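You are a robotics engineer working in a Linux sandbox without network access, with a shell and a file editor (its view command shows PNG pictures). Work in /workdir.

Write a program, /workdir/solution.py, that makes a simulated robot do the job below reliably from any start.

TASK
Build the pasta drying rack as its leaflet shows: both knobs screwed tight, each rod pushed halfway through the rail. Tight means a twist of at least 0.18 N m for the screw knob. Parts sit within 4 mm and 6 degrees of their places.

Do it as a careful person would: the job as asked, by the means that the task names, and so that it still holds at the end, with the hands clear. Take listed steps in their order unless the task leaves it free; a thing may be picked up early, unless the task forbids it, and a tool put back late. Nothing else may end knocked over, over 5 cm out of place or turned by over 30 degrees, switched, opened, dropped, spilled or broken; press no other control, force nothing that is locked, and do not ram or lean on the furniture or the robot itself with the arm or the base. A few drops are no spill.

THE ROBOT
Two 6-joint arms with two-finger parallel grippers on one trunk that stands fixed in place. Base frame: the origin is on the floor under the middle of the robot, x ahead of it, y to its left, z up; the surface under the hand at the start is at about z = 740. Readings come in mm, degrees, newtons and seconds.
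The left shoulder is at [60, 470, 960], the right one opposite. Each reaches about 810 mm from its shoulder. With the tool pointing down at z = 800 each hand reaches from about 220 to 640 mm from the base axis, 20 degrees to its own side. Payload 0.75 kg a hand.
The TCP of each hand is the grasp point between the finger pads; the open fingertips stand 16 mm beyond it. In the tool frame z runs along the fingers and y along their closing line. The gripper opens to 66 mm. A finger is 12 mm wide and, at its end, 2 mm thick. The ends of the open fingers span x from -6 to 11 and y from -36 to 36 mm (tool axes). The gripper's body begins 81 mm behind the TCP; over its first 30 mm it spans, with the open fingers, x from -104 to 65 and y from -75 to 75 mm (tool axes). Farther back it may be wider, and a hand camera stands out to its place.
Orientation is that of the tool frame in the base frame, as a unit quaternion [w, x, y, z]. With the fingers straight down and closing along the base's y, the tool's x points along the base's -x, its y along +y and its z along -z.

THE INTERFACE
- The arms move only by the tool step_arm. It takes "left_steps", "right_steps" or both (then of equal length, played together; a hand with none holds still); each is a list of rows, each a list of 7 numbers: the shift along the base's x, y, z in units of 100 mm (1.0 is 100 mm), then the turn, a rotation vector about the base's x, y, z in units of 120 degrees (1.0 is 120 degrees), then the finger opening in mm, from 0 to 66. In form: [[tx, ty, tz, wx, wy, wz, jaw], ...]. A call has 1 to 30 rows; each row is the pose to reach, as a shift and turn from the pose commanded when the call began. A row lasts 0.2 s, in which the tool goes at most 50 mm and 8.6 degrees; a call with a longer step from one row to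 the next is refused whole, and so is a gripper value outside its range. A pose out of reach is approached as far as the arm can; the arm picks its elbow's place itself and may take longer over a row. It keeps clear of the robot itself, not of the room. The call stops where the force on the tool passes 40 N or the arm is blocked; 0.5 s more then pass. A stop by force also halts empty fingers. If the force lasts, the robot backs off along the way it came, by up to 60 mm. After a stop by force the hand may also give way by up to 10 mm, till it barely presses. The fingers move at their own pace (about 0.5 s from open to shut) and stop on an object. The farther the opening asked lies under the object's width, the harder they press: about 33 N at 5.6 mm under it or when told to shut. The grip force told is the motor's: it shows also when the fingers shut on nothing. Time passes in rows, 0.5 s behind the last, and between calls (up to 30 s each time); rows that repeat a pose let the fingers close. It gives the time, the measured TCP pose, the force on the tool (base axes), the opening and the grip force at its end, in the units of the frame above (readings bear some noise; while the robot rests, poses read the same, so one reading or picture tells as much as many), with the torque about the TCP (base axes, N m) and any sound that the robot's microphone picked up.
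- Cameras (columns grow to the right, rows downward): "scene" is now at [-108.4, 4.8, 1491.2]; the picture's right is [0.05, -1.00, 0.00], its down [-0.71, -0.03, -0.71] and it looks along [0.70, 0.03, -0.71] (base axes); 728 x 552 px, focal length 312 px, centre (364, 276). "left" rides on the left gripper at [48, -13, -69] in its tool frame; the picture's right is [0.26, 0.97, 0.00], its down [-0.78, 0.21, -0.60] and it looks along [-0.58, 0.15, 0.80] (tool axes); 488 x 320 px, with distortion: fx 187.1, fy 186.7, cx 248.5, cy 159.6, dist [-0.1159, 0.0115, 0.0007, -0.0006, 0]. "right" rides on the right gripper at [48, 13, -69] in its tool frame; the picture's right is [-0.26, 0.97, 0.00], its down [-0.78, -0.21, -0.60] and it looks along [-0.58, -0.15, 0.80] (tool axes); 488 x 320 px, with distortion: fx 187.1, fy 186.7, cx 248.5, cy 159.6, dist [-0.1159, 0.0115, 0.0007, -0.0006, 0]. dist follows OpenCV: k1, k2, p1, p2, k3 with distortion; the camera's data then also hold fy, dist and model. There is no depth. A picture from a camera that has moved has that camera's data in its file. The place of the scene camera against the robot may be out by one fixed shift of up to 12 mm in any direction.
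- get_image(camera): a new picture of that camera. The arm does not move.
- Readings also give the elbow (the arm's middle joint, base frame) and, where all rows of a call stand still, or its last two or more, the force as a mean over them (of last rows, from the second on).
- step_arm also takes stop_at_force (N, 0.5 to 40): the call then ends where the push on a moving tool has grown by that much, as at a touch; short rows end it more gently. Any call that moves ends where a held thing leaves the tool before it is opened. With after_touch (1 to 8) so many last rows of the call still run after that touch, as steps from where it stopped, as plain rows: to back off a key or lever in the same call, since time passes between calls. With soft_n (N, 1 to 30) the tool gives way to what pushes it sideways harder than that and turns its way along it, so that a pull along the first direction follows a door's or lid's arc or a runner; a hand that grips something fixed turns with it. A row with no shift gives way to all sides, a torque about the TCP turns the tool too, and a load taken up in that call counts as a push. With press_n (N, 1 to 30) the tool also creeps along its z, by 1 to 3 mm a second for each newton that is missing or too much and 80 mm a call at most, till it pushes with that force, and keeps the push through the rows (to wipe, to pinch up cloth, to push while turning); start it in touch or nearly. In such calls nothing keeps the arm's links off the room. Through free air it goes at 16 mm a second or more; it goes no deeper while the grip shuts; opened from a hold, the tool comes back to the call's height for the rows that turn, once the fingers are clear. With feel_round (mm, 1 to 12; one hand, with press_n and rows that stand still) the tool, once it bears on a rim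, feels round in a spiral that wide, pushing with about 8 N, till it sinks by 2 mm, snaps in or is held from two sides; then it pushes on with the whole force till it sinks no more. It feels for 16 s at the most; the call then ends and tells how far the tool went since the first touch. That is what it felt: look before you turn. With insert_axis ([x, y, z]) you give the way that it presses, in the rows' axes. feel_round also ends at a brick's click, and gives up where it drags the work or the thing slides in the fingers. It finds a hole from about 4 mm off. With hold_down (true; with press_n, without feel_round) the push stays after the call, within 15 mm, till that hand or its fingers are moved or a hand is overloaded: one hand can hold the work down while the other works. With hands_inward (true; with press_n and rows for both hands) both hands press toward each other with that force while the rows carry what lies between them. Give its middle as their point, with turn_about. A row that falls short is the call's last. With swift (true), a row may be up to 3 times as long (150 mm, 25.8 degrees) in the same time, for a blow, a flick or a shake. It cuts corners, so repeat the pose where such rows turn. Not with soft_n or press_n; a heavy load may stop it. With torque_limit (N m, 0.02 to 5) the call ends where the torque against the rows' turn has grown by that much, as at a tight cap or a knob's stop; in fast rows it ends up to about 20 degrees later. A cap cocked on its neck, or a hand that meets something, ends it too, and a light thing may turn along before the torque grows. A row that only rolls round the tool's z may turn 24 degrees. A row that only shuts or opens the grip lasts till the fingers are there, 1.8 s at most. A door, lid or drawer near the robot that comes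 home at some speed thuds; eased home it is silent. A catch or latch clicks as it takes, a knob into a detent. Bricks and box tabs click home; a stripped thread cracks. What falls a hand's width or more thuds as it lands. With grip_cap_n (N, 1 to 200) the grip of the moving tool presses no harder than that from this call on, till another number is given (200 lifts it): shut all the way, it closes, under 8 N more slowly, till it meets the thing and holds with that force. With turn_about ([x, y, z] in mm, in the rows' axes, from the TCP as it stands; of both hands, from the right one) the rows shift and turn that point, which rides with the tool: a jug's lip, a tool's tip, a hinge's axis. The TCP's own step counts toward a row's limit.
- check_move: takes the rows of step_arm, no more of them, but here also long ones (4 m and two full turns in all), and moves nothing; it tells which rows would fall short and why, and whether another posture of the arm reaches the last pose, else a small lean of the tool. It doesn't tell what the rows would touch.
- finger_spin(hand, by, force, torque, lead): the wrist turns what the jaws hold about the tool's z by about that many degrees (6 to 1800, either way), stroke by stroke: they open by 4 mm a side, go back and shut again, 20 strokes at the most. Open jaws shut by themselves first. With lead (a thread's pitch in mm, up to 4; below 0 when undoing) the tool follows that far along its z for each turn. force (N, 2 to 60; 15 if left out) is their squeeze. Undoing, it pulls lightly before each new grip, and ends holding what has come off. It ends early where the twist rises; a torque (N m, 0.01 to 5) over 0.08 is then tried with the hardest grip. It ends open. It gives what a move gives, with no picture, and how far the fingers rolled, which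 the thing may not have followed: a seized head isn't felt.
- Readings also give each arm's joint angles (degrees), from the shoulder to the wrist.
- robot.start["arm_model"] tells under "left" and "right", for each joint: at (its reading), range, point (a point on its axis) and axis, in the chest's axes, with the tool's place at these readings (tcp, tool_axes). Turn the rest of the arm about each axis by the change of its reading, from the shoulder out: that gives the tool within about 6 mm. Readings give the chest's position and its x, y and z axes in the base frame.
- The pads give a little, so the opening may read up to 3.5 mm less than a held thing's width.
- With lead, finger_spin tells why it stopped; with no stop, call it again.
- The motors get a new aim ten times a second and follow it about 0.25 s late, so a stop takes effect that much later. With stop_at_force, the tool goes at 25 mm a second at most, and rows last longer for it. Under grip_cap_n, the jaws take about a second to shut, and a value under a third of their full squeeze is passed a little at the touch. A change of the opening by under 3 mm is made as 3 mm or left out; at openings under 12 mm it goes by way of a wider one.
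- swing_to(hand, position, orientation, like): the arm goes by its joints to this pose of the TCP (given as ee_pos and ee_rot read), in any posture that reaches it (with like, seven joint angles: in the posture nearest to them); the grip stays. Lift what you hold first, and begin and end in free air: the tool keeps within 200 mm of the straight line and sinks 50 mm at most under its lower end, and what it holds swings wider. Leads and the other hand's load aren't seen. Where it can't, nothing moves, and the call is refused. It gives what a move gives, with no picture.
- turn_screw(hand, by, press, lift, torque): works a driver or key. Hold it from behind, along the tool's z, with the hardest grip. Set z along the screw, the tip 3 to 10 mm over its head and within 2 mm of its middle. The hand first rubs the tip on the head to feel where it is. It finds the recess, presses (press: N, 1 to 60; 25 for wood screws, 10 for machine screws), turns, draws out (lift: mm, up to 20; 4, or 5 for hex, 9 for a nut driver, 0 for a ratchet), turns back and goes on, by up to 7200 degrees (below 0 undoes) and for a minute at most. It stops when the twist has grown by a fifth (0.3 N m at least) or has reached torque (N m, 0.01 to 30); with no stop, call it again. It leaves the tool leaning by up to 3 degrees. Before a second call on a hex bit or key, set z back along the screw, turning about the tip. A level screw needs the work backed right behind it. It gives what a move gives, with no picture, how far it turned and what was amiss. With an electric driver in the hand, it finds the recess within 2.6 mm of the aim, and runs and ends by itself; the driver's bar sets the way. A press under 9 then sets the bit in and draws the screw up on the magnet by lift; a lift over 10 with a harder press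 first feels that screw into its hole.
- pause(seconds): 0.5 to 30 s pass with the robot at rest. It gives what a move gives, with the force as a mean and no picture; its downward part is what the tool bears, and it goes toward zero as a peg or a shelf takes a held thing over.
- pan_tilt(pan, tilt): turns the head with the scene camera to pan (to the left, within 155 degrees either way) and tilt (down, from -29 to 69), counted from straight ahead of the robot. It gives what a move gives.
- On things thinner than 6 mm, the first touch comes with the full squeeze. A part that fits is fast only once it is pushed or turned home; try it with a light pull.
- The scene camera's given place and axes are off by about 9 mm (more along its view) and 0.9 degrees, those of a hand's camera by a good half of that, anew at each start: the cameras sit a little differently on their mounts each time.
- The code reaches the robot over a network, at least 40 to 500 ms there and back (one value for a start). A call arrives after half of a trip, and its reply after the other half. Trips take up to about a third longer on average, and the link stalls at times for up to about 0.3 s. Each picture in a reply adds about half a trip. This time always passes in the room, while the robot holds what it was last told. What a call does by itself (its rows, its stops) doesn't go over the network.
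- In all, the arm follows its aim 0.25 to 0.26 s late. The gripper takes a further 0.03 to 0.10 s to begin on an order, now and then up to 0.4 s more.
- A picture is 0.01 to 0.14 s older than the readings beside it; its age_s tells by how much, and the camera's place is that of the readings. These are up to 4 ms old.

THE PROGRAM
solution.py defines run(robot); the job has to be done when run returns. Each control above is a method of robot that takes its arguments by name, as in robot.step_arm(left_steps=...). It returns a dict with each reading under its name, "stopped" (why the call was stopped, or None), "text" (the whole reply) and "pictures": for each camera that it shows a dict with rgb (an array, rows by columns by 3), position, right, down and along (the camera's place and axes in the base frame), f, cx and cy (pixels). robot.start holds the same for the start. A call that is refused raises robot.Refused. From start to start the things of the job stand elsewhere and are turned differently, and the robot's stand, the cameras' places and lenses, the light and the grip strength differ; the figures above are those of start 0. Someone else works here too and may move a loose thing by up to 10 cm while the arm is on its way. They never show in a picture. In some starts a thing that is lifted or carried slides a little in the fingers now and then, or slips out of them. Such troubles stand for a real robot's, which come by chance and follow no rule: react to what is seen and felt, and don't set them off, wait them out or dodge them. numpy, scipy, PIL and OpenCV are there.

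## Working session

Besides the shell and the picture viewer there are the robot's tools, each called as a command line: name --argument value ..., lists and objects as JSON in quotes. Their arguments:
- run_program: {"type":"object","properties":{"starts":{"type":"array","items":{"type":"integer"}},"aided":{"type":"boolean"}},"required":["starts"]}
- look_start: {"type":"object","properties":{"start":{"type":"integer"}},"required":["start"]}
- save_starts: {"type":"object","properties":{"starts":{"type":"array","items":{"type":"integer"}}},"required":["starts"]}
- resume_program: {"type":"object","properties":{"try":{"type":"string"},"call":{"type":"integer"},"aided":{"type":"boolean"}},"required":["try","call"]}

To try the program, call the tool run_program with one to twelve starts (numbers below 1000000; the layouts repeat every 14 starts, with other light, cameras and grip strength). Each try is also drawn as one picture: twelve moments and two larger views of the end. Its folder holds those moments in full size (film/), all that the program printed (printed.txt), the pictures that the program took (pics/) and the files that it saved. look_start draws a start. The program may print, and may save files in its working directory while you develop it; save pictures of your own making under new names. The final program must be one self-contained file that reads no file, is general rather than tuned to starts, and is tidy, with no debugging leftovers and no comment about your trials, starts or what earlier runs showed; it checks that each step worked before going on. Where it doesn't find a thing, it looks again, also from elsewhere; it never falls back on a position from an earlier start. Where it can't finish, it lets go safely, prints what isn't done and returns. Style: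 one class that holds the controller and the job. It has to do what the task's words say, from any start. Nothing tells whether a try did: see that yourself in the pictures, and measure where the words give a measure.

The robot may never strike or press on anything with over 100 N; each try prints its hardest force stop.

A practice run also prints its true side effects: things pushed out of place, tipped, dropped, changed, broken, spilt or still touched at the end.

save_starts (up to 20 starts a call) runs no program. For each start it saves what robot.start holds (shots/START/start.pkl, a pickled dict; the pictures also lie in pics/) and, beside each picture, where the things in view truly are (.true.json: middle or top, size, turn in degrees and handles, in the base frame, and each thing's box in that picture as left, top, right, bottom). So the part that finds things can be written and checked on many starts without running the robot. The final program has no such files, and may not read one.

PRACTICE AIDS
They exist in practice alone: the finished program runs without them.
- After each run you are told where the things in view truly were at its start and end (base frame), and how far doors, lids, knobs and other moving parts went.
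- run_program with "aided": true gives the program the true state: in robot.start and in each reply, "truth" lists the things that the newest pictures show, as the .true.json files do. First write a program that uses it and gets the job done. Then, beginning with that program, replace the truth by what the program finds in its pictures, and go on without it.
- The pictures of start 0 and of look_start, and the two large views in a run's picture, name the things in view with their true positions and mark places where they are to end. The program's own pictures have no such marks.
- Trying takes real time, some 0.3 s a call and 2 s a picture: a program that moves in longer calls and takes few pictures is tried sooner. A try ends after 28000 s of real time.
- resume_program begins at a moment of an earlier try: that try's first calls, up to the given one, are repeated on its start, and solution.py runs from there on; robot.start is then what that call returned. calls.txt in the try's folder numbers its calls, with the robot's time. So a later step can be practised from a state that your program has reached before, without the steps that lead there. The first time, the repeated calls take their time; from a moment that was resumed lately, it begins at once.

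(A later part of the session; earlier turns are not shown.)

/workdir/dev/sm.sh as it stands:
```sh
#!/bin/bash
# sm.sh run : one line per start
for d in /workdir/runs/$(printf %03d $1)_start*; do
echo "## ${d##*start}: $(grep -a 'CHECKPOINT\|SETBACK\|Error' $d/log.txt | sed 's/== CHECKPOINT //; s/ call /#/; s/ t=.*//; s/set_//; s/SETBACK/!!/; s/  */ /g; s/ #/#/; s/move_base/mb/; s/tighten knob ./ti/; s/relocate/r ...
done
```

```bash
cd /workdir && cat src/c_move.py
```

```text
    # ------------------------------------------------------------ moving

    def reach(self, hand, T):
        """The readings at which the tool truly has the pose(s) T; NaN where it can't."""
        stand = self.nodes[hand + " stand"].T @ pose(-SHOULDER[hand])
        true = joint_angles(hand, inv(stand) @ T @ inv(self.nodes[hand].T))
        q = 2 * true - self.true_angles(hand, np.nan_to_num(true))
        within = ((q > JOINT_RANGE[:, 0]) & (q < JOINT_RANGE[:, 1])).all(-1, keepdims=True)
        return np.where(within, q, np.nan)

    def load(self, hand):
        """Balls that cover what a hand holds, in its tool frame."""
        for name in self.parts():
            node = self.nodes[name]
            if node.parent == hand:
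                balls = SHAPES[node.kind].balls
                return np.c_[carry(node.T, balls[:, :3]), balls[:, 3]]
        return None

    def arm(self, hand, q=None):
        return self.balls(hand, q, load=self.load(hand)).reshape(-1, 4)

    def obstacles(self, hand, ignore=()):
        names = [n for n in self.parts() if n not in ignore and not (hand and self.nodes[n].parent == hand)]
        return self.boxes(names) + [box for n, box in self.fixtures.items() if n not in ignore]

    def clearance(self, hand, q, boxes, other=None, opening=None, load=None):
        """The free space round an arm at joint angles q.

        The fingers alone may come down to the table, and the hand keeps off the arm's pedestal and the axis over it.
        """
        balls = self.balls(hand, q, opening, load)[..., 5:, :]
        centres, radii = balls[..., :3], balls[..., 3]
        free = centres[..., 2] - TABLE - np.where(radii >= 20, 14, -8)
        free[..., 8:] = np.minimum(free[..., 8:], np.linalg.norm(centres[..., 8:, :2] - SHOULDER[hand][:2], axis=-1) - PEDESTAL)
        for T, half in boxes:
            outside = np.abs((centres - T[:3, 3]) @ T[:3, :3]) - half
            free = np.minimum(free, np.linalg.norm(np.maximum(outside, 0), axis=-1))
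        if other is not None:
            squared = (centres**2).sum(-1)[..., None] - 2 * centres @ other[:, :3].T + (other[:, :3]**2).sum(-1)
            free = np.minimum(free, (np.sqrt(np.abs(squared)) - other[:, 3]).min(-1) - 12)
        return np.min([(free - radii).min(-1)] + [60 * self.effort(q - barred) - 15 for barred in self.barred[hand]], 0)

    def strain(self, hand, poses, opening, ignore=(), room=6):
        """How awkward these tool poses are, given the room wanted round them; infinite where they can't be taken."""
        q = self.reach(hand, poses)
        cost, ok = np.full(poses.shape[:-2], np.inf), ~np.isnan(q[..., 0])
        q = q[ok]
        if len(q):
            boxes = self.obstacles(hand, ignore)
            free = np.concatenate([self.clearance(hand, some, boxes, None, opening)
                                   for some in np.array_split(q, len(q) // 500 + 1)])
            limit = np.minimum(q - JOINT_RANGE[:, 0], JOINT_RANGE[:, 1] - q)
            cost[ok] = np.where(free < -1, np.inf, (np.maximum(1 - limit / [20, 10, 35, 20, 25, 20], 0)**2).sum(1) * 4
                                + (q[:, 3] / 90)**2 + np.maximum(room - free, 0) / 6)
        return cost

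    @staticmethod
    def effort(dq):
        """Roughly the seconds that a change of the joint angles takes."""
        return np.linalg.norm(dq * [1, 1, 0.8, 0.9, 0.9, 0.9], axis=-1) / 35

    def route(self, hand, goal, margin=21):
        """A path of joint angles to the goal that keeps clear of everything, or None."""
        ends = np.array([self.q[hand], goal])
        scene = (self.obstacles(hand), self.arm(OTHER[hand]), self.jaw[hand] or None, self.load(hand))
        at_ends = self.clearance(hand, ends, *scene) - 4

        def free(q):
            need = (at_ends + 25 * self.effort(q[:, None] - ends)).min(1)
            return self.clearance(hand, q, *scene) >= np.minimum(need, margin)

        def leg(a, b):
            return np.linspace(stops[a], stops[b], int(self.effort(stops[b] - stops[a]) / 0.07) + 2)[1:]

        size, lift = self.rng.uniform(0.25, 1.3, (250, 1))**2, self.rng.uniform(0, 1.3, (250, 6)) * [0, -35, -12, 0, 0, 0]
        stops = ends[0] + self.rng.uniform(-0.3, 1.3, (250, 1)).clip(0, 1) * (goal - ends[0])
        stops = np.clip(stops + size * (lift + self.rng.normal(size=(250, 6)) * [16, 10, 16, 14, 18, 25]), *JOINT_RANGE.T)
        stops = np.vstack([ends, stops[free(stops)]])
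        effort = self.effort(stops[:, None] - stops)
        cost, cleared = effort + 0.1, set()
        for _ in range(400):
            before, legs, b = dijkstra(cost, indices=0, return_predecessors=True)[1], [], 1
            while before[b] >= 0:
                legs, b = [(before[b], b)] + legs, before[b]
            for a, b in set(legs) - cleared:
                if free(leg(a, b)[::4]).all() and free(leg(a, b)).all():
                    cleared.add((a, b))
                else:
                    # Legs that are much like a blocked one are tried later.
                    cost += 0.4 * np.exp(-np.add.outer(effort[a], effort[b]))
                    cost[a, b] = np.inf
            if legs and cleared.issuperset(legs):
                return np.vstack([leg(a, b) for a, b in legs])
        return self.route(hand, goal, 8) if margin > 8 else None

    def lag(self, hand, q, heading):
        """How far the soft joints rest from their aim, having last moved in these directions."""
        load = loads(hand, q)
        return (SAG * load - (2 * heading - 1) * (FRICTION + LOAD_FRICTION * np.abs(load))
                + self.trim[hand][heading, np.arange(6)])

    def send(self, hand, poses, **options):
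        """Plays commanded poses as rows; tells whether they all ran."""
        while len(poses):
            start = self.aim[hand]
            turns = Rotation.from_matrix(poses[:30, :3, :3] @ start[:3, :3].T).as_rotvec() / DEG
            n = np.r_[np.linalg.norm(turns, axis=1) > 160, True].argmax()
            rows = np.c_[(poses[:n, :3, 3] - start[:3, 3]) / 100, turns[:n] / 120, np.full(n, self.jaw[hand])]
            self.read(self.robot.step_arm(**{hand + "_steps": rows.tolist()}, **options))
            self.aim[hand], poses = poses[n - 1], poses[n:]
            if self.halted:
                self.bumped = self.reply["stopped"]
                self.regain(hand)
                return False
        return True

    def regain(self, hand):
        """Makes the commanded pose known again after the robot has changed it by itself."""
        q = self.q[hand] - self.lag(hand, self.q[hand], self.heading[hand])
        try:
            self.swing(hand, q)
        except self.robot.Refused:
            self.aim[hand] = tool_pose(hand, self.q[hand])

    def drive(self, hand, path, pace=44.0, push=None):
        """Follows joint angles at a pace (mm a row), aiming ahead of the joints' friction.

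        A move in touch with something is given a push: the force that the tool is to exert.
        """
        heading, passed, aims = self.heading[hand], self.q[hand], []
        for q in path:
            turned = np.abs(q - passed) > [0.06, 0.12, 0.15, 0.2, 0.2, 0.2]
            heading, passed = np.where(turned, q > passed, heading), np.where(turned, q, passed)
            aims.append(q - self.lag(hand, q, heading))
            if push is not None:
                F = links(hand, q)
                torque = np.r_[push, DEG * np.cross(F[6, :3, 3], push)] @ joint_twists(hand, F)
                aims[-1] += torque / DEG / 1000 / STIFFNESS
        self.heading[hand] = heading
        aims, wanted = tool_pose(hand, np.array(aims)), tool_pose(hand, np.vstack([self.q[hand], path]))
        rows, last, mark = [], self.aim[hand], 0
        for k, aim in enumerate(aims):
            if k + 1 < len(aims):
                distance, angle = gap(last, aims[k + 1])
                if distance < 46 and angle < 8 and gap(wanted[mark], wanted[k + 2])[0] < pace:
                    continue
            d = twist(inv(last) @ aim)
            n = int(max(np.linalg.norm(d[:3]) / 46, np.linalg.norm(d[3:]) / 8)) + 1
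            rows += list(last @ nudge(np.outer(np.arange(1, n + 1) / n, d)))
            last, mark = aim, k + 1
        if not self.send(hand, np.array(rows + [last])):
            return False
        if push is None:
            self.trim[hand][heading, np.arange(6)] += 0.4 * np.clip(self.q[hand] - path[-1], -1, 1)
        return True

    def journey(self, hand, goal):
        """Goes to joint angles by a free path, if there is one. Postures that the arm can't pass are barred."""
        for _ in range(3):
            path = self.route(hand, goal)
            if path is None or self.drive(hand, path):
                return path is not None
            self.barred[hand].append(path[min(self.effort(path - self.q[hand]).argmin() + 4, len(path) - 1)])
            if self.bumped:
                raise Setback(f"the {hand} arm was stopped on its way")
        return False

    def travel(self, hand, goal):
        """Goes to joint angles by a free path, sending the other arm home if it is in the way."""
        if np.isnan(goal[0]):
            raise Setback(f"the {hand} arm does not reach")
        crowded = self.clearance(hand, goal, [], self.arm(OTHER[hand]) + [0, 0, 0, 50]) < self.clearance(hand, goal, []).clip(None, 0)
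        if crowded or not self.journey(hand, goal):
            self.go_home(OTHER[hand])
            if not self.journey(hand, goal):
                raise Setback(f"the {hand} arm found no free way")

    def go_home(self, hand):
        if np.abs(self.q[hand] - HOME).max() > 4 and not self.journey(hand, HOME):
            raise Setback(f"the {hand} arm found no free way home")

    def glide(self, hand, goal, pace=10.0, push=None):
        """Moves the tool in a straight line to a true pose."""
        start = self.where(hand)
        d = twist(inv(start) @ goal)
        n = int(max(np.linalg.norm(d[:3]) / min(pace, 10), np.linalg.norm(d[3:]) / 2)) + 1
        path = self.reach(hand, start @ nudge(np.outer(np.arange(1, n + 1) / n, d)))
        path = path[~np.isnan(path[:, 0])]
        return len(path) > 0 and self.drive(hand, path, pace, push)

    def settle(self, hand, goal, within=(1.0, 1.0, 2.0), tries=4):
        """Corrects the tool's pose till it is so near the goal along the base's axes."""
        for _ in range(tries):
            T = self.where(hand)
            if (np.abs(goal[:3, 3] - T[:3, 3]) < within).all() and gap(T, goal)[1] < 0.8:
                return
            self.glide(hand, goal)

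    def set_jaw(self, hand, opening, force=200):
        self.jaw[hand] = opening
        self.send(hand, np.array([self.aim[hand]]), grip_cap_n=force)

    def roll(self, hand, angle, step=23.5, **options):
        """Rolls the tool about its z, by any angle; returns the twist that it then exerts, and why it stopped."""
        n, axis = int(np.ceil(abs(angle) / step)), self.aim[hand][:3, 2]
        rows = np.c_[np.zeros((n, 3)), np.outer(np.arange(1, n + 1) / n, angle * axis / 120), np.full(n, self.jaw[hand])]
        self.read(self.robot.step_arm(**{hand + "_steps": rows.tolist()}, **options))
        self.aim[hand] = self.aim[hand] @ about(Z, angle)
        self.heading[hand][5] = angle * joint_signs(hand)[5] > 0
        result = -axis @ self.reply[hand + "_wrist_torque"], self.reply["stopped"]
        if self.halted:
            self.regain(hand)
        return result

    def viewpoints(self, hand, points, distance, elevation, margin, claimed=None):
        """Views of points from random free postures; each one tells which of the points it shows."""
        n, mount = 8000, self.nodes[hand + " camera"].T
        centres = (self.rng.choice(points, n) + points.mean(0)) / 2
        R = (about(Z, self.rng.uniform(-180, 180, n)) @ about(Y, 90 + self.rng.uniform(*elevation, n))
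             @ about(Z, self.rng.uniform(-180, 180, n)))
        sight = about(Y, -self.rng.uniform(8, 28, n))[:, :3, 2] * self.rng.uniform(*distance, (n, 1))
        q = self.reach(hand, pose(centres) @ R @ pose(-sight - mount[:3, 3]))
        q = q[~np.isnan(q[:, 0])][:1000]
        q = q[self.clearance(hand, q, self.obstacles(hand), self.arm(OTHER[hand], claimed), OPEN) > margin][:150]
        boxes, other = self.boxes(self.parts()), self.balls(OTHER[hand])
        views = [SimpleNamespace(q=angles, effort=self.effort(angles - self.q[hand]), lens=self.lens[hand], T=T,
                                 balls=np.vstack([balls, other]))
                 for angles, T, balls in zip(q, self.true_links(hand, q)[:, 6] @ mount, self.balls(hand, q, OPEN))]
        for view in views:
            view.shows = in_picture(view.lens, carry(inv(view.T), points), 20) & ~hidden(points, view.T[:3, 3], boxes, view.balls)
        return views

    def visit(self, hand, views, worth):
        """Goes to the best of these views that there is a way to, and returns it."""
        self.jaw[hand] = OPEN
        return next((view for view in sorted(views, key=worth, reverse=True)[:3] if self.journey(hand, view.q)), None)
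```

```bash
cd /workdir && cat src/d_job.py src/e_base.py
```

```text
    # ------------------------------------------------------------ getting to know the scene

    def wake_up(self):
        """Lifts both hands and takes them out of the head camera's way."""
        for hand in HANDS:
            self.aim[hand] = tool_pose(hand, self.q[hand])
            rise = np.linspace(0, max(1, 1080 - self.aim[hand][2, 3]), 5)[1:]
            self.send(hand, pose(np.outer(rise, Z)) @ self.aim[hand])
        for hand in HANDS:
            self.swing(hand, HOME)
        self.read(self.robot.pan_tilt(pan=4, tilt=50))

    def swing(self, hand, q):
        """Goes by the joints to a posture; afterwards the commanded pose is known exactly."""
        T = tool_pose(hand, q)
        *xyz, w = Rotation.from_matrix(T[:3, :3]).as_quat().tolist()
        self.read(self.robot.swing_to(hand=hand, position=T[:3, 3].tolist(), orientation=[w, *xyz],
                                      like=np.insert(q, 2, 0).tolist()))
        self.aim[hand] = tool_pose(hand, self.q[hand]) if self.reply["stopped"] else T

    def missing(self, kind):
        return [n for n in (f"{kind} {k + 1}" for k in range(SHAPES[kind].count)) if n not in self.parts()]

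    def enter(self, kind, views, way=0):
        """Searches pictures, the last one the newest, for missing parts of a kind that lie in one of its ways."""
        missing, lies = self.missing(kind), SHAPES[kind].lies[way:]
        for name, T in zip(missing, self.search(kind, views, len(missing), lies[0]) if missing and lies else []):
            if kind == "base" and name in self.nodes:
                T = min(T @ turns(Z, 2), key=lambda option: gap(option, self.nodes[name].T)[1])
            level = 0.5 if kind == "rod" else 0.05
            fit = self.fit(views[-1], kind, T, self.resting(T, 3, level) + self.leeway(views[-1], T), self.surroundings())
            clear = fit.share > 0.6 and fit.matched >= 20
            self.add(name, None, T, self.resting(T, 20 if clear else 5, level), kind)
            if clear:
                self.fuse(name, "shot", inv(views[-1].T) @ fit.about, fit.information, fit.gradient)
                self.refresh(views[-1])

    def forget(self, names):
        """Gives up what is known of parts, and of what is mounted on them, unless that is the base."""
        for name in names:
            self.forget([n for n in self.mounted() if self.nodes[n].parent == name != "base 1"])
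            self.nodes[name].kind = None
            self.tight.discard(name)

    def find(self, views, way):
        """Searches for missing parts of all kinds, till no more turn up."""
        known = self.parts()
        for kind in SHAPES:
            self.align(views)
            self.enter(kind, views, way)
            self.forget([n for n in self.loose("rod") if self.buried(n)])
            self.place_rest()
        if self.parts() != known:
            self.find(views, way)

    def buried(self, name):
        """Whether a rod is thought to lie inside a thicker part, and so is only a side of that."""
        points = carry(self.where(name), SHAPES["rod"].inside)
        return any((np.abs(carry(inv(T), points)) < half).all(1).mean() > 0.3
                   for T, half in self.boxes(self.loose("rail") + self.loose("post"), 4))

    def orient(self, name, views):
        """Turns a post that lies on the table end for end if the pictures show its stud at the other end."""
        T, boxes = self.where(name), self.surroundings(name)[0]

        def contrast(T):
            values = []
            for view in views:
                across = np.outer(np.arange(-9, 10, 1.5), unit(np.cross(T[:3, 2], T[:3, 3] - view.T[:3, 3])))
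                points = carry(T, lattice([0], [0], (160, 168, 176)))[:, None] + across
                local = carry(inv(view.T), points)
                if in_picture(view.lens, local).all() and not hidden(points, view.T[:3, 3], boxes, view.balls).any():
                    values.append(np.median(sample(view.image, project(view.lens, local)).mean(-1).std(1)))
            return np.mean(values or 0.06)

        flipped = T @ pose(POST_HEIGHT * Z, 180 * X)
        if T[2, 2] < 0.5 and contrast(flipped) > contrast(T):
            self.add(name, None, flipped, self.resting(flipped, 2), "post")

    def fence(self):
        """Shuts off the room beside and behind the parts, where the wall and the leaflets stand."""
        points = np.vstack([[[500, 480, 0]]] + [carry(self.where(n), SHAPES[self.nodes[n].kind].inside) for n in self.parts()])
        self.fixtures["wall"] = (pose((400, points[:, 1].max() + 290, 1200)), np.array([900, 200, 500]))
        for y in (-500, 500):
            far = points[points[:, 1] * y > -25000, 0].max(initial=600)
            self.fixtures[f"back {y}"] = (pose((far + 255, y, TABLE)), np.array([200, 500, 290]))

    def place_rest(self):
        """Enters the rest that rods lie on, as wide as it may be on either side of them."""
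        rods = np.array([T for n in self.loose("rod") for T in [self.where(n)] if T[2, 3] > TABLE + 12])
        if len(rods):
            yaw = np.angle(((rods[:, 0, 0] + 1j * rods[:, 1, 0])**2).sum(), deg=True) / 2
            T = pose([*rods[:, :2, 3].mean(0), TABLE], yaw * Z)
            across = carry(inv(T), rods[:, :3, 3])[:, 1]
            T, half = T @ pose((across.max() + across.min()) / 2 * Y), max(200 - np.ptp(across) / 2, 110)
            self.fixtures["rest"] = (T, np.array([76, half, 2]))
            for s in (-1, 1):
                self.fixtures[f"rest, comb {s}"] = (T @ pose(70 * s * X), np.array([7, half, 18]))

    def note_clutter(self, views):
        """Enters boxes round whatever else these pictures show on the table."""
        self.fixtures = {n: box for n, box in self.fixtures.items() if not n.startswith("clutter")}
        xs, ys = np.arange(240, 800, 5), np.arange(-650, 550, 5)
        cells, shown, bare = lattice(xs, ys, [TABLE + 8]), 0, 0
        for view in views:
            local = carry(inv(view.T), cells)
            shows = in_picture(view.lens, local) & ~hidden(cells, view.T[:3, 3], self.boxes(self.parts(), 4), view.balls)
            colours = sample(view.image, project(view.lens, local).reshape(len(ys), -1, 2)).reshape(-1, 3)
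            shown, bare = shown + shows, bare + (shows & looks_like(BARE, colours))
        taken = (bare < 0.4 * shown) & (shown > 2) & (self.room([])(cells @ [1, 1j, 0]) > 25)
        blobs = cv2.findContours(taken.reshape(len(ys), -1).astype(np.uint8), cv2.RETR_EXTERNAL, cv2.CHAIN_APPROX_NONE)[0]
        for k, blob in enumerate(blobs):
            if len(blob) > 3:
                centre, size, yaw = cv2.minAreaRect(blob * 5)
                self.fixtures[f"clutter {k}"] = (pose((xs[0] + centre[0], ys[0] + centre[1], TABLE), yaw * Z),
                                                 np.r_[np.array(size) / 2 + 6, 45])

    def tour(self, hand, points, distance, stops, ceiling=0):
        """Looks at points and at the base from postures that differ much, which also calibrates the arm.

        The arm stays above a ceiling, under which things may stand that aren't known yet.
        """
        base = [carry(self.where(n), SHAPES["base"].inside) + 15 * Z for n in self.parts("base")]
        views, count, weights = [], len(points), np.ones(len(points))

        def worth(view):
            novelty = min(self.effort(view.q - np.array(self.visited[hand][-6:])).min(), 2.5)
            return (np.average(view.shows[:count], weights=weights) + 0.02 * view.shows[count:].sum()
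                    + 0.2 * novelty - 0.03 * view.effort)

        self.go_home(OTHER[hand])
        self.fixtures["unknown"] = (pose((600, 0, TABLE)), np.array([400, 1000, ceiling]))
        try:
            for _ in range(stops):
                view = self.visit(hand, self.viewpoints(hand, np.vstack([points] + base), distance, (40, 90), 35), worth)
                if view:
                    weights[view.shows[:count]] *= 0.3
                    self.visited[hand].append(view.q)
                    views.append(self.look(hand))
                    self.enter("base", views[-1:])
            self.go_home(hand)
        finally:
            del self.fixtures["unknown"]
        return views

    def overview(self):
        """Pictures of the whole table from above whatever may stand on it."""
        views = []
        for hand in HANDS:
            self.look(hand, [])
            table = lattice(np.arange(300, 780, 75), SIDE[hand] * np.arange(-30, 500, 75), [TABLE + 40])
            views += self.tour(hand, table, (360, 500), 3, 250)
        return views + [self.look("scene")]

    def inspect(self, names):
        """Pictures of these parts from near by."""
        views = []
        for hand in HANDS:
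            mine = [n for n in names if self.where(n)[1, 3] * SIDE[hand] > 0 or self.nodes[n].parent or n == "base 1"]
            if mine:
                points = np.vstack([carry(self.where(n), SHAPES[self.nodes[n].kind].inside[::3]) + 25 * Z for n in mine])
                views += self.tour(hand, points, (200, 320), min(len(mine) + 1, 3), 190 * bool(self.missing("post")))
        return views

    def prune(self, views):
        """Forgets the parts that these pictures show not to be where they are thought to be."""
        self.align(views)
        for name in self.parts():
            fits = [view.fits[name] for view in views if name in view.fits]
            share, wrong = self.tally(fits)
            if name in self.mounted():
                gone = self.parts("base") and (name in self.suspects or wrong > 0.05) and not self.probe(name, views)
            else:
                gone = sum(fit.shown for fit in fits) > 60 and (wrong > 0.12 or share < 0.55)
            if gone:
                self.forget([name])
        for view in views:
            view.fits = {n: fit for n, fit in view.fits.items() if n in self.parts()}
        self.suspects.clear()

    def probe(self, name, views):
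        """Searches for a mounted part all along the way into its seat; tells whether it may be there."""
        seat, kind, around = self.seats[name], self.nodes[name].kind, self.surroundings(name)
        lefts = np.arange(-seat.depth if kind == "rod" else -6, seat.depth, 6)
        sigma = np.r_[1.5 + 2 * np.abs(seat.way), 1, 1, 1]
        places = seat.T @ pose(np.outer(-lefts, seat.way))
        fits = [[self.fit(view, kind, T, np.diag(sigma**2), around) for view in views] for T in self.where(seat.host) @ places]
        best = max(range(len(fits)), key=lambda k: sum(fit.score for fit in fits[k]))
        share, wrong = self.tally(fits[best])
        if share > 0.6 and gap(places[best], self.nodes[name].T)[0] > 5:
            self.add(name, seat.host, places[best], sigma, kind)
            self.inspect([name])
        return share > 0.6 or wrong < 0.12

    def scan(self):
        """Looks over the table with all cameras, forgets parts that are gone and finds missing ones."""
        self.forget(self.suspects.intersection(self.loose()))
        for attempt in range(4):
            self.fence()
            for hand in HANDS:
                self.go_home(hand)
            if attempt == (0 if self.unrest > 2 else 2):
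                self.uncalibrate()
                self.forget(self.loose())
            view = self.look("scene", self.parts("base"))
            self.forget([n for n, fit in view.fits.items() if not fit.seen or fit.share < 0.6])
            self.enter("base", [view])
            views = self.overview()
            self.prune(views)
            anchored = {view.camera for view in views for n, fit in view.fits.items() if n == "base 1" and fit.seen}
            if not anchored.issuperset(HANDS):
                continue
            views = [view for view in views if view.base is not None and np.trace(view.doubt[3:, 3:]) < 2.5**2]
            known = self.parts()
            for way in range(3):
                self.find(views, way)
            self.fence()
            self.align(views)
            self.note_clutter(views)
            views += self.inspect([n for n in self.parts() if n not in known])
            self.prune(views)
            for name in set(self.loose("post")) - set(known):
                self.orient(name, views)
            if not any(self.missing(kind) for kind in SHAPES):
                return

    # ------------------------------------------------------------ making room for the work

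    def room(self, ignore):
        """A function that tells how far places on the table (x + iy) are from anything on it."""
        cells = lattice(np.arange(100, 900, 4), np.arange(-500, 600, 4), [TABLE + 5])
        taken = np.zeros(len(cells), bool)
        for T, half in self.obstacles(None, ignore):
            local = np.abs((cells - T[:3, 3]) @ T[:3, :3])
            taken |= (local < half + 2 + 200 * (np.abs(T[2, :3]) > 0.9)).all(1)
        field = 4 * cv2.distanceTransform((~taken).reshape(275, 200).astype(np.uint8), cv2.DIST_L2, 5)
        return lambda z: field[np.clip((z.imag + 502) // 4, 0, 274).astype(int),
                               np.clip((z.real - 98) // 4, 0, 199).astype(int)]

    def drag_plans(self, ignore):
        """Ways to drag the base to where both arms can work, the best first.

        A stroke moves one socket; the base follows like a trailer. Each plan is a cost and a list
        of strokes, and each stroke is the socket and the poses (centre, direction) it leads through.
        """
        room, T = self.room(ignore), self.where("base 1")
        posts = np.array([complex(*self.where(n)[:2, 3]) for n in self.loose("post")])
        discs = np.array([-100, -50, 0, 50, 100, 145 + 45j, 145 - 45j, -145 + 45j, -145 - 45j])
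        radii = np.array([58] * 5 + [12] * 4)
        ends = np.repeat([-1, 1], 16)[:, None]
        pull = np.tile(np.exp(2j * np.pi * (np.arange(16) + 1e-4) / 16), 2)[:, None]
        bend = ends * pull.imag / (SOCKET_X + TRAIL)
        spin = np.exp(1j * bend * np.arange(20, 221, 20))
        shift = (pull.real / (1j * bend) + ends * TRAIL) * (spin - 1)

        def space(z, u):
            return (room(z[..., None] + u[..., None] * discs) - radii).min(-1)

        def unfit(z, u):
            skew = np.angle(-u * u, deg=True) / 2 - BENCH_SKEW
            return (((z - BENCH).real / 20)**2 + ((z - BENCH).imag / 25)**2 + (skew / 7)**2
                    + (np.maximum(35 - space(z, u), 0) / 15)**2)

        z, u = np.array([complex(*T[:2, 3])]), np.array([complex(*T[:2, 0])])
        cost, trails, plans = np.zeros(1), [[]], [(unfit(z, u)[0], [])]
        for _ in range(6):
            zs, us = z[:, None, None] + u[:, None, None] * shift, u[:, None, None] * spin
            free = space(zs, us) > np.minimum(space(z, u) - 3, 14)[:, None, None]
            sockets = np.concatenate([zs[..., :1] * 0 + (z[:, None, None] + u[:, None, None] * ends * SOCKET_X),
                                      zs + us * ends * SOCKET_X], -1)
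            roomy = (np.abs(sockets[..., None] - posts) > 90).all(-1)
            near = [np.cumprod(roomy & (np.abs(sockets - complex(*SHOULDER[h][:2])) < 700), -1) for h in HANDS]
            options = np.argwhere(np.cumprod(free, -1) * np.maximum(*near)[..., 1:])
            i, j, k = options.T
            spent = cost[i] + 2 + (k + 1) * (0.05 + 0.15 * np.maximum(-ends * pull.real, 0)[j, 0])
            z, u = zs[i, j, k], us[i, j, k]
            total = spent + unfit(z, u)
            order = np.argsort(total)
            cell = z.real // 16 + 100 * (z.imag // 16) + 1e4 * (np.angle(u * u, deg=True) // 14)
            first = np.sort(np.unique(cell[order], return_index=True)[1])
            keep = order[np.r_[first[:300], self.rng.permutation(first[300:])[:900]].astype(int)]
            trails = [trails[a] + [(ends[b, 0], zs[a, b, :c + 1].copy(), us[a, b, :c + 1].copy())]
                      for a, b, c in options[keep]]
            plans += zip(total[keep], trails[:60])
            z, u, cost = z[keep], u[keep], spent[keep]
            if not len(keep) or cost.min() + 2 > min(plan[0] for plan in plans):
                break
        return sorted(plans, key=lambda plan: plan[0])
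```

```bash
cd /workdir && cat src/f_hand.py src/z_run.py
```

```text
    # ------------------------------------------------------------ handling parts

    def access(self, hand, tools, opening, ignore=()):
        """How awkward it is to come to these tool poses, or to leave them, along the fingers."""
        return self.strain(hand, tools, opening, ignore) + self.strain(hand, tools @ pose(-BACK * Z), opening, ignore, 18)

    def choose(self, name, hands, hold, places, stand_off, place_costs=0.0):
        """The best hand, grip and place for taking a part to one of these places, or None."""
        options, tools = [], self.where(name) @ hold.grips
        for hand in hands:
            pick = 1 + tools[:, 2, 2] + self.access(hand, tools, hold.opening) + self.strain(hand, pose(50 * Z) @ tools, hold.opening)
            pick += self.rng.uniform(0, self.unrest, len(pick))
            good = np.argsort(pick)[:np.isfinite(pick).sum()]
            good = np.r_[good[:15], self.rng.permutation(good[15:])[:45]]
            ends = places[:, None] @ hold.grips[good]
            total = pick[good] + np.reshape(place_costs, (-1, 1))
            total = (total + self.access(hand, ends, hold.opening, [name])
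                     + self.strain(hand, pose(stand_off) @ ends, hold.opening, [name]))
            if np.isfinite(total).any():
                place, k = np.unravel_index(total.argmin(), total.shape)
                options.append(SimpleNamespace(cost=total.min(), name=name, hand=hand, hold=hold,
                                               grip=hold.grips[good[k]], place=place))
        return cheapest(options)

    def landmarks(self, name):
        """The parts that fix the camera's pose, and last the one that is looked for."""
        return [n for n in self.parts() if n != name and self.nodes[n].kind in ("base", "rail", "post")
                and self.nodes[n].parent not in HANDS] + [name]

    def sight(self, hand, name, slack):
        """Looks at a part that the hand is near, and which may have been shifted by about so much."""
        play = self.resting(self.where(name), slack, spin=slack * (3 if name.startswith("post") else 1))
        if not self.look(hand, self.landmarks(name), {name: play}).fits[name].seen:
            self.suspects.add(name)
            raise Setback(f"the {name} is not where it was")

    def take(self, plan):
        """Closes the hand on a part, after two looks at it from near by; returns the grip made."""
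        name, hand = plan.name, plan.hand

        def goal(back):
            T = self.where(name) @ plan.grip
            tips = carry(T, lattice((-6, 11), (-plan.hold.opening / 2, plan.hold.opening / 2), [16]))
            return pose(max(TABLE + 0.5 - tips[:, 2].min(), 0) * Z) @ T @ pose(-back * Z)

        self.jaw[hand] = OPEN
        hovers = np.array([goal(back) for back in (80, 60, 40)])
        self.travel(hand, self.reach(hand, hovers[(self.strain(hand, hovers, OPEN) + [0, 1, 2]).argmin()]))
        self.sight(hand, name, 3)
        self.jaw[hand] = plan.hold.opening
        self.glide(hand, goal(32), 20)
        self.sight(hand, name, 2)
        self.glide(hand, goal(16))
        self.settle(hand, goal(16), (1.2, 1.2, 4))
        if not self.glide(hand, goal(0), 6):
            raise Setback(f"the hand met something on its way to the {name}")
        self.settle(hand, goal(0), (1.5, 1.5, 2))
        if not self.pinch(hand, plan.hold):
            self.suspects.add(name)
            raise Setback(f"the hand missed the {name}")
        return plan.grip @ nudge(twist(inv(self.where(name) @ plan.grip) @ self.where(hand)) * [1, 0, 1, 0, 1, 0])

    def pinch(self, hand, hold):
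        self.width[hand] = hold.width
        self.set_jaw(hand, 0)
        return self.grips(hand) and self.opening[hand] < hold.width + 3

    def grips(self, hand):
        """Whether the fingers are still kept apart by the place that they were to pinch."""
        return self.opening[hand] > max(self.width[hand] - 5, 2.5)

    def grasp(self, plan):
        """Takes a part, which from now on goes with the hand."""
        self.add(plan.name, plan.hand, inv(self.take(plan)), np.zeros(6), self.nodes[plan.name].kind)
        slot = self.nodes[plan.name].slot
        self.P[slot, slot] = self.slip(plan.name, 1.5)

    def fetch(self, plan):
        """Takes a part and lifts it."""
        self.grasp(plan)
        self.glide(plan.hand, pose(15 * Z) @ self.where(plan.hand), 6)
        self.glide(plan.hand, pose(35 * Z) @ self.where(plan.hand), 15)
        self.check_grip(plan.name, [plan.hand])

    def slip(self, name, size):
        """Covariance of a part's slip between the pads."""
        A = adjoint(inv(self.nodes[name].T) @ pose(PAD))
        return A @ np.diag(np.square(np.array([1, 0.2, 1, 0.4, 1.5, 0.4]) * size)) @ A.T

    def check_grip(self, name, cameras):
        """Sees how a part now sits in the fingers; returns all the parts that were seen."""
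        node, seen, missed = self.nodes[name], set(), False
        if not self.grips(node.parent):
            raise Setback(f"the {name} has slipped out")
        for camera in cameras:
            view = self.look(camera, self.landmarks(name), {name: self.slip(name, 2.5)})
            if not view.fits[name].seen:
                view.fits.update(self.track(view, [name], {name: self.slip(name, 7)}))
            seen |= {n for n, fit in view.fits.items() if fit.seen}
            missed |= view.fits[name].wrong > 0.25
        if missed and name not in seen:
            raise Setback(f"the {name} has shifted in the fingers")
        return seen

    def let_go(self, hand, opening):
        self.set_jaw(hand, opening)
        self.glide(hand, self.where(hand) @ pose(-20 * Z), 7)
        self.glide(hand, self.where(hand) @ pose((20 - BACK) * Z), 15)

    def set_down(self, name, places, costs):
        """Stands the held part at the best of these places on the table; tells whether the hand can get to one."""
        node = self.nodes[name]
        hand, tools = node.parent, pose(3 * Z) @ places @ inv(node.T)
        opening = max(self.width[hand] + 20, 36)
        costs = costs + self.access(hand, tools, opening) + self.strain(hand, pose(42 * Z) @ tools, opening)
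        if np.isinf(costs.min()):
            return False
        place = places[costs.argmin()]

        def goal(height):
            return pose(height * Z) @ place @ inv(node.T)

        self.travel(hand, self.reach(hand, goal(45)))
        self.look(hand, self.landmarks(name), {name: self.slip(name, 3)})
        self.glide(hand, goal(10))
        self.glide(hand, goal(-1.5), 4, push=-1.0 * Z)
        T = pose([*self.where(name)[:2, 3] - place[:2, 3], 0]) @ place
        self.add(name, None, T, self.resting(T, 2), node.kind)
        self.let_go(hand, opening)
        self.sight(hand, name, 1)
        return True

    def free_places(self, name, wish, lie):
        """Free places on the table for a part, and their costs, of which wish gives a share."""
        kind, room, n = self.nodes[name].kind, self.room([name]), 3000
        spots = self.rng.uniform([240, -450, TABLE], [620, 450, TABLE], (n, 3))
        yaws, spins = self.rng.uniform(-180, 180, (2, n, 1))
        places = pose(spots, yaws * Z) @ lie @ pose(turn=spins * SHAPES[kind].axis)
        free = room(carry(places, SHAPES[kind].inside) @ [1, 1j, 0]).min(1)
        way = np.linalg.norm(spots - self.where(name)[:3, 3], axis=1)
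        costs = wish(places) + 2 * np.maximum(1 - free / 90, 0) + way / 600 + 100 * (free < 25)
        best = np.argsort(costs)[:120]
        return places[best], costs[best]

    def relocate(self, name, wish):
        """Moves a part to a free spot of the table, if a hand can; wish gives a cost for each place."""
        shape = SHAPES[self.nodes[name].kind]
        for lie in shape.stands:
            places, costs = self.free_places(name, wish, lie)
            plan = cheapest(self.choose(name, HANDS, hold, places, 45 * Z, costs) for hold in shape.holds)
            if plan:
                self.fetch(plan)
                if not self.set_down(name, places, costs):
                    self.put_down(name)
                return True
        return False

    def bring_near(self, kind, hands, wish=lambda places: 0):
        """Moves a loose part of a kind to where these hands have it within good reach."""
        if not any(self.relocate(name, lambda places: self.within_reach(hands, places) + wish(places))
                   for name in sorted(self.loose(kind), key=lambda n: self.within_reach(hands, self.where(n)[None])[0])):
            raise Setback(f"no {kind} is within reach")

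    def put_down(self, name):
        """Puts a held part on the table, wherever the hand can."""
        hand, shape = self.nodes[name].parent, SHAPES[self.nodes[name].kind]
        if not any(self.set_down(name, *self.free_places(name, lambda places: self.within_reach([hand], places), lie))
                   for lie in shape.stands + shape.lies):
            raise Setback(f"there is no place for the {name}")

    @staticmethod
    def within_reach(hands, places):
        """A cost for places, by how far they lie from the best ground of all these hands.

        A part that lies on its side is best turned with its top toward the arm.
        """
        return np.max([((np.linalg.norm(way, axis=1) - 450) / 90)**2 + 3 * (places[:, :2, 2] * unit(way)).sum(1)
                       for hand in hands for way in [places[:, :2, 3] - SHOULDER[hand][:2]]], 0)

    def drag(self, end, centres, directions):
        """Drags the base through these poses by one socket; tells whether a hand can do that."""
        hold, rack, options = SHAPES["base"].holds[0], ["base 1"] + self.mounted(), []
        track = pose(np.c_[centres.real, centres.imag, np.full(len(centres), TABLE)],
                     np.outer(np.angle(directions, deg=True), Z))
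        grips = pose(end * SOCKET_X * X) @ hold.grips
        for hand in HANDS:
            tools = self.where("base 1") @ grips
            cost = (1 + tools[:, 2, 2] + self.access(hand, tools, hold.opening) + self.access(hand, track[-1] @ grips, hold.opening, rack)
                    + 2 * self.strain(hand, track[:, None] @ grips, hold.opening, rack).max(0))
            cost[np.abs(np.diff(self.reach(hand, track[:, None] @ grips), axis=0)).max((0, 2), initial=0) > 40] = np.inf
            options.append(SimpleNamespace(cost=cost.min(), name="base 1", hand=hand, hold=hold, grip=grips[cost.argmin()]))
        plan = cheapest(options)
        if plan.cost == np.inf:
            return False
        hand, grip = plan.hand, self.take(plan)
        path = self.reach(hand, track @ grip)
        self.drive(hand, path[~np.isnan(path[:, 0])], 12, push=0 * Z)
        d = twist(self.where(hand) @ inv(grip))
        T = pose([d[0], d[1], TABLE], d[5] * Z)
        self.add("base 1", None, T, self.resting(T, 5), "base")
        self.let_go(hand, hold.opening)
        self.look("scene", self.landmarks("base 1"))
        self.sight(hand, "base 1", 1)
        return True

    def move_base(self):
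        """Drags the base a stroke nearer to where both arms can work, or moves a knob out of its way."""
        rack, knobs = ["base 1"] + self.mounted(), self.loose("knob")
        plans, bold = self.drag_plans(rack), self.drag_plans(rack + knobs)
        if bold[0][0] + 3 < plans[0][0]:
            swept = np.concatenate([np.ravel(z + u * np.linspace(-110, 110, 6)[:, None]) for _, z, u in bold[0][1]]
                                   + [[complex(*self.where("base 1")[:2, 3])]])

            def distance(places):
                return np.abs(places[:, 0, 3, None] + 1j * places[:, 1, 3, None] - swept).min(1)

            name = min(knobs, key=lambda n: distance(self.where(n)[None])[0])
            if self.relocate(name, lambda places: np.minimum(*(self.within_reach([h], places) for h in HANDS))
                             + np.maximum(140 - distance(places), 0) / 10):
                return
        for _, strokes in plans[:60]:
            if not strokes:
                break
            if self.drag(*strokes[0]):
                return
        self.bench = self.where("base 1")

    # ------------------------------------------------------------ the job

    def withdraw(self, hand):
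        """Gets a hand out of whatever it was at, puts down what it holds, and takes it home."""
        self.regain(hand)
        held = [n for n in self.parts() if self.nodes[n].parent == hand]
        seat = self.seats.get(held[0]) if held else None
        if seat and seat.entered is not None and self.left(held[0]) < max(seat.depth - 25, 8):
            self.suspects.update(held)
            self.release(held[0])
        elif held and self.grips(hand):
            self.set_jaw(hand, 0)
            if seat and np.linalg.norm(self.offset(held[0])[:3]) < seat.depth + 20:
                self.back_out(held[0])
            self.put_down(held[0])
        elif self.clearance(hand, self.q[hand], self.obstacles(hand)) < 25 or self.jaw[hand] == 0:
            self.forget(held)
            self.let_go(hand, min(self.opening[hand] + 14, OPEN) if self.jaw[hand] == 0 else self.jaw[hand])
        self.jaw[hand] = OPEN
        self.go_home(hand)

    def recover(self):
        for hand in sorted(HANDS, key=lambda h: self.jaw[h] == 0):
            self.withdraw(hand)
        self.scan()

    def gauge(self, name, views):
        """Takes the median of what these pictures tell of how far a rod is through; one alone may mistake its end."""
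        T, doubt = self.where(name), np.diag(np.square([4, 1, 1, 0.1, 0.5, 0.5]))
        fits = [fit for view in views for fit in [self.fit(view, "rod", T, doubt, self.surroundings(name))] if fit.shown]
        shifts = np.array([(inv(T) @ fit.T)[0, 3] for fit in fits])
        weights = [1 / (1 + inv(fit.information + inv(doubt))[0, 0]) - 1 / (1 + doubt[0, 0]) for fit in fits]
        self.nodes[name].T = self.nodes[name].T @ pose(min([0, *shifts], key=lambda s: np.abs(s - shifts) @ weights) * X)

    def verify(self):
        """Looks the finished rack over from both sides."""
        for name in self.mounted("rod"):
            slot = self.nodes[name].slot
            self.P[slot.start, slot.start] += 9
        views = self.inspect(self.parts())
        self.align(views)
        for name in self.mounted("rod"):
            self.gauge(name, views)
        self.suspects = {n for n in self.mounted() if not any(view.fits[n].seen for view in views) or self.scatter(n)[1] > 1.5}
        log("   verify", {n: np.r_[self.offset(n), self.scatter(n)].round(1).tolist() for n in self.mounted()}, self.suspects)
        self.prune(views)

    def next_step(self):
        """What there is to do next, by the leaflet's order; None when the rack is built."""
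        if "base 1" in self.parts() and np.any(np.array(gap(self.bench, self.where("base 1"))) > [25, 8]):
            return self.move_base
        for name in self.mounted():
            if name.startswith("knob") and name not in self.tight:
                return lambda: self.tighten(name)
            if self.shortfall(name) > 2.5:
                return lambda: self.reseat(name)
        for kind, step in (("post", self.set_post), ("rail", self.set_rail), ("knob", self.set_knob), ("rod", self.set_rod)):
            if len(self.mounted(kind)) < SHAPES[kind].count:
                return step if self.loose(kind) and "base 1" in self.parts() else self.scan
        return None

    def unfinished(self):
        missing = [f"{shape.count - len(self.mounted(kind))} {kind}(s) not mounted" for kind, shape in SHAPES.items()
                   if kind != "base" and len(self.mounted(kind)) < shape.count]
        return (missing + [f"{n} not tight" for n in self.mounted("knob") if n not in self.tight]
                + [f"{n} out of place" for n in self.mounted() if self.shortfall(n) > 2.5])

    def run(self):
        self.wake_up()
        self.work(self.scan)

    def work(self, step):
        setbacks = 0
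        while setbacks < 16 and self.reply["time"] < PATIENCE:
            try:
                mounted = len(self.mounted())
                step()
                self.unrest *= len(self.mounted()) <= mounted
                checked, step = step == self.verify, self.next_step()
                if step is None and checked:
                    break
                step = step or self.verify
            except Exception as trouble:
                log("SETBACK", trouble, "" if isinstance(trouble, (Setback, self.robot.Refused)) else _tb.format_exc())
                print("Setback:", trouble)
                step, setbacks, self.unrest = self.recover, setbacks + 1, self.unrest + 0.7
        for hand in HANDS:
            try:
                self.withdraw(hand)
            except Exception as trouble:
                print("Setback:", trouble)
        print("Not done: " + ", ".join(self.unfinished()) if self.unfinished() else "The rack is built.")


def run(robot):
    PastaRack(robot).run()
```

```bash
cd /workdir && dev/sm.sh 28 | cut -c1-700; cat dev/lg.sh dev/build.py dev/resume.py
```

```text
## 136: scan#5 mb#43 reloc knob 2#43 mb#62 mb#75 mb#88 mb#102 mb#116 mb#129 post#129 post#185 !! the post 2 does not go in  recover#296 scan#309 post#328 rail#365 knob#398 ti#433 knob#489 ti#526 rod#581 rod#661 rod#706 rod#752 rod#801 rod#845 rod#890 verify#931 end#949  t=1327.1
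## 137: scan#5 mb#38 mb#51 mb#64 mb#78 post#78 post#111 rail#142 knob#174 ti#206 knob#265 ti#307 rod#372 rod#414 rod#458 rod#500 rod#542 rod#591 rod#634 verify#675 end#692  t=1112.6
## 138: scan#5 mb#40 mb#53 mb#66 post#66 post#109 rail#144 knob#177 ti#214 knob#277 ti#309 rod#368 rod#413 rod#455 rod#510 rod#554 rod#601 rod#651 verify#698 end#715  t=1006.6
## 139: scan#5 mb#41 reloc knob 1#41 mb#61 mb#74 mb#87 post#87 post#121 reloc post 1#121 post#139 rail#170 knob#204 ti#239 knob#298 ti#329 rod#388 rod#432 rod#475 rod#543 rod#586 rod#633 rod#675 verify#725 end#743  t=1176.2
## 140: scan#5 mb#42 mb#56 mb#69 post#69 post#102 rail#133 knob#166 ti#197 knob#253 ti#287 rod#348 rod#392 rod#435 rod#486 rod#528 rod#570 rod#612 verify#656 reseat rod 1#672 verify#691 end#708  t=1094.7
## 141: scan#5 mb#42 !! the base 1 is not where it was  recover#46 scan#52 mb#72 mb#90 mb#103 mb#116 post#116 post#148 reloc post 2#148 post#166 rail#197 knob#242 ti#277 knob#335 ti#367 rod#424 rod#476 rod#534 rod#575 rod#621 rod#667 rod#738 verify#782 end#800  t=1239.9
## 142: scan#5 mb#39 reloc knob 2#39 mb#57 mb#73 mb#86 post#86 post#118 rail#150 knob#183 ti#217 knob#272 ti#304 rod#361 rod#414 rod#456 rod#574 rod#625 rod#672 rod#714 verify#755 end#772  t=1121.8
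## 143: scan#5 mb#39 reloc knob 1#39 mb#57 mb#70 mb#85 mb#98 post#98 post#133 rail#164 knob#238 !! the knob 1 did not stay in its place  recover#276 scan#281 scan#367 mb#478 !! the base 1 is not where it was  recover#482 scan#488 mb#586 scan#607 rail#726 reloc rail 1#726 !! no rail is within reach  recover#726 scan#728 end#746  t=1680.8
## 144: scan#5 mb#41 mb#54 mb#70 mb#85 post#85 post#116 reloc post 2#116 post#136 rail#174 knob#206 ti#247 knob#306 ti#340 rod#404 rod#446 rod#491 rod#537 rod#590 rod#634 rod#681 verify#723 end#741  t=1140.7
## 145: scan#5 mb#65 mb#80 mb#93 mb#109 !! the base 1 is not where it was  recover#113 scan#121 mb#146 mb#159 mb#173 mb#187 post#187 post#221 rail#263 knob#295 ti#333 knob#391 ti#428 rod#490 rod#551 rod#593 rod#643 rod#719 rod#760 rod#802 verify#849 reseat rod 1#866 verify#887 end#905  t=1369.3
## 146: scan#5 mb#39 mb#52 mb#65 post#65 post#100 reloc post 2#100 post#118 rail#170 knob#206 ti#243 knob#303 ti#340 rod#398 rod#440 rod#489 rod#535 rod#594 rod#648 rod#694 verify#750 end#767  t=1112.4
## 147: scan#6 mb#43 mb#56 post#56 post#95 reloc post 2#95 post#114 !! the post 2 does not go in  recover#224 !! the post 2 is not where it was  recover#236 scan#242 post#265 rail#296 knob#328 ti#361 knob#423 ti#456 rod#518 rod#559 rod#621 rod#663 rod#710 rod#768 rod#813 verify#856 end#875  t=1497.0
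#!/bin/bash
# lg.sh run start from_call [to_call]
f=/workdir/runs/$(printf %03d $1)_start$2/log.txt
awk -v a=${3:-0} -v b=${4:-99999} '{ if (match($0,/#[0-9]+/)) n=substr($0,RSTART+1,RLENGTH-1)+0; if (n>=a && n<=b) print }' $f | grep -v '^\(rod\|post\|rail\|knob\|base\) [0-9] \[' | grep -v '^    \|^  File' | sed 's/  */ /g; s/\[ /[/g; s/ \]/]/g; s/-0\. /0 /g; s/\. / /g; s/\.\]/]/g'
# build.py [exp.py] [checkpoint.pkl]  -> solution.py with dev harness;  build.py final -> clean
import sys,glob,base64,os,re
R=os.path.dirname(os.path.abspath(__file__))+'/..'
src=''.join(open(f).read() for f in sorted(glob.glob(R+'/src/[a-z]_*.py')))
if sys.argv[1:]!=['final']:
    exp=[a for a in sys.argv[1:] if a.endswith('.py')]; ck=[a for a in sys.argv[1:] if a.endswith('.pkl')]
    src+=f"\n_STATE={base64.b64encode(open(ck[0],'rb').read()) if ck else None!r}\n_CALL0={int(re.findall(r'ck_(\d+)',ck[0])[0]) if ck else 0}\n_MARKS='scan move_base set_post set_rail set_knob set_rod tighten reseat relocate recover verify'.split()\n"
    src+=open(R+'/dev/harness.py').read()+(open(exp[0]).read() if exp else '\ndef _main(d): d.run()\n')
else: src=''.join(l for l in src.splitlines(True) if not l.strip().startswith('log(') and not l.rstrip().endswith('# dev'))
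open(R+'/solution.py','w').write(src); compile(src,'s','exec')
def _main(d): d.work(lambda: None)
```

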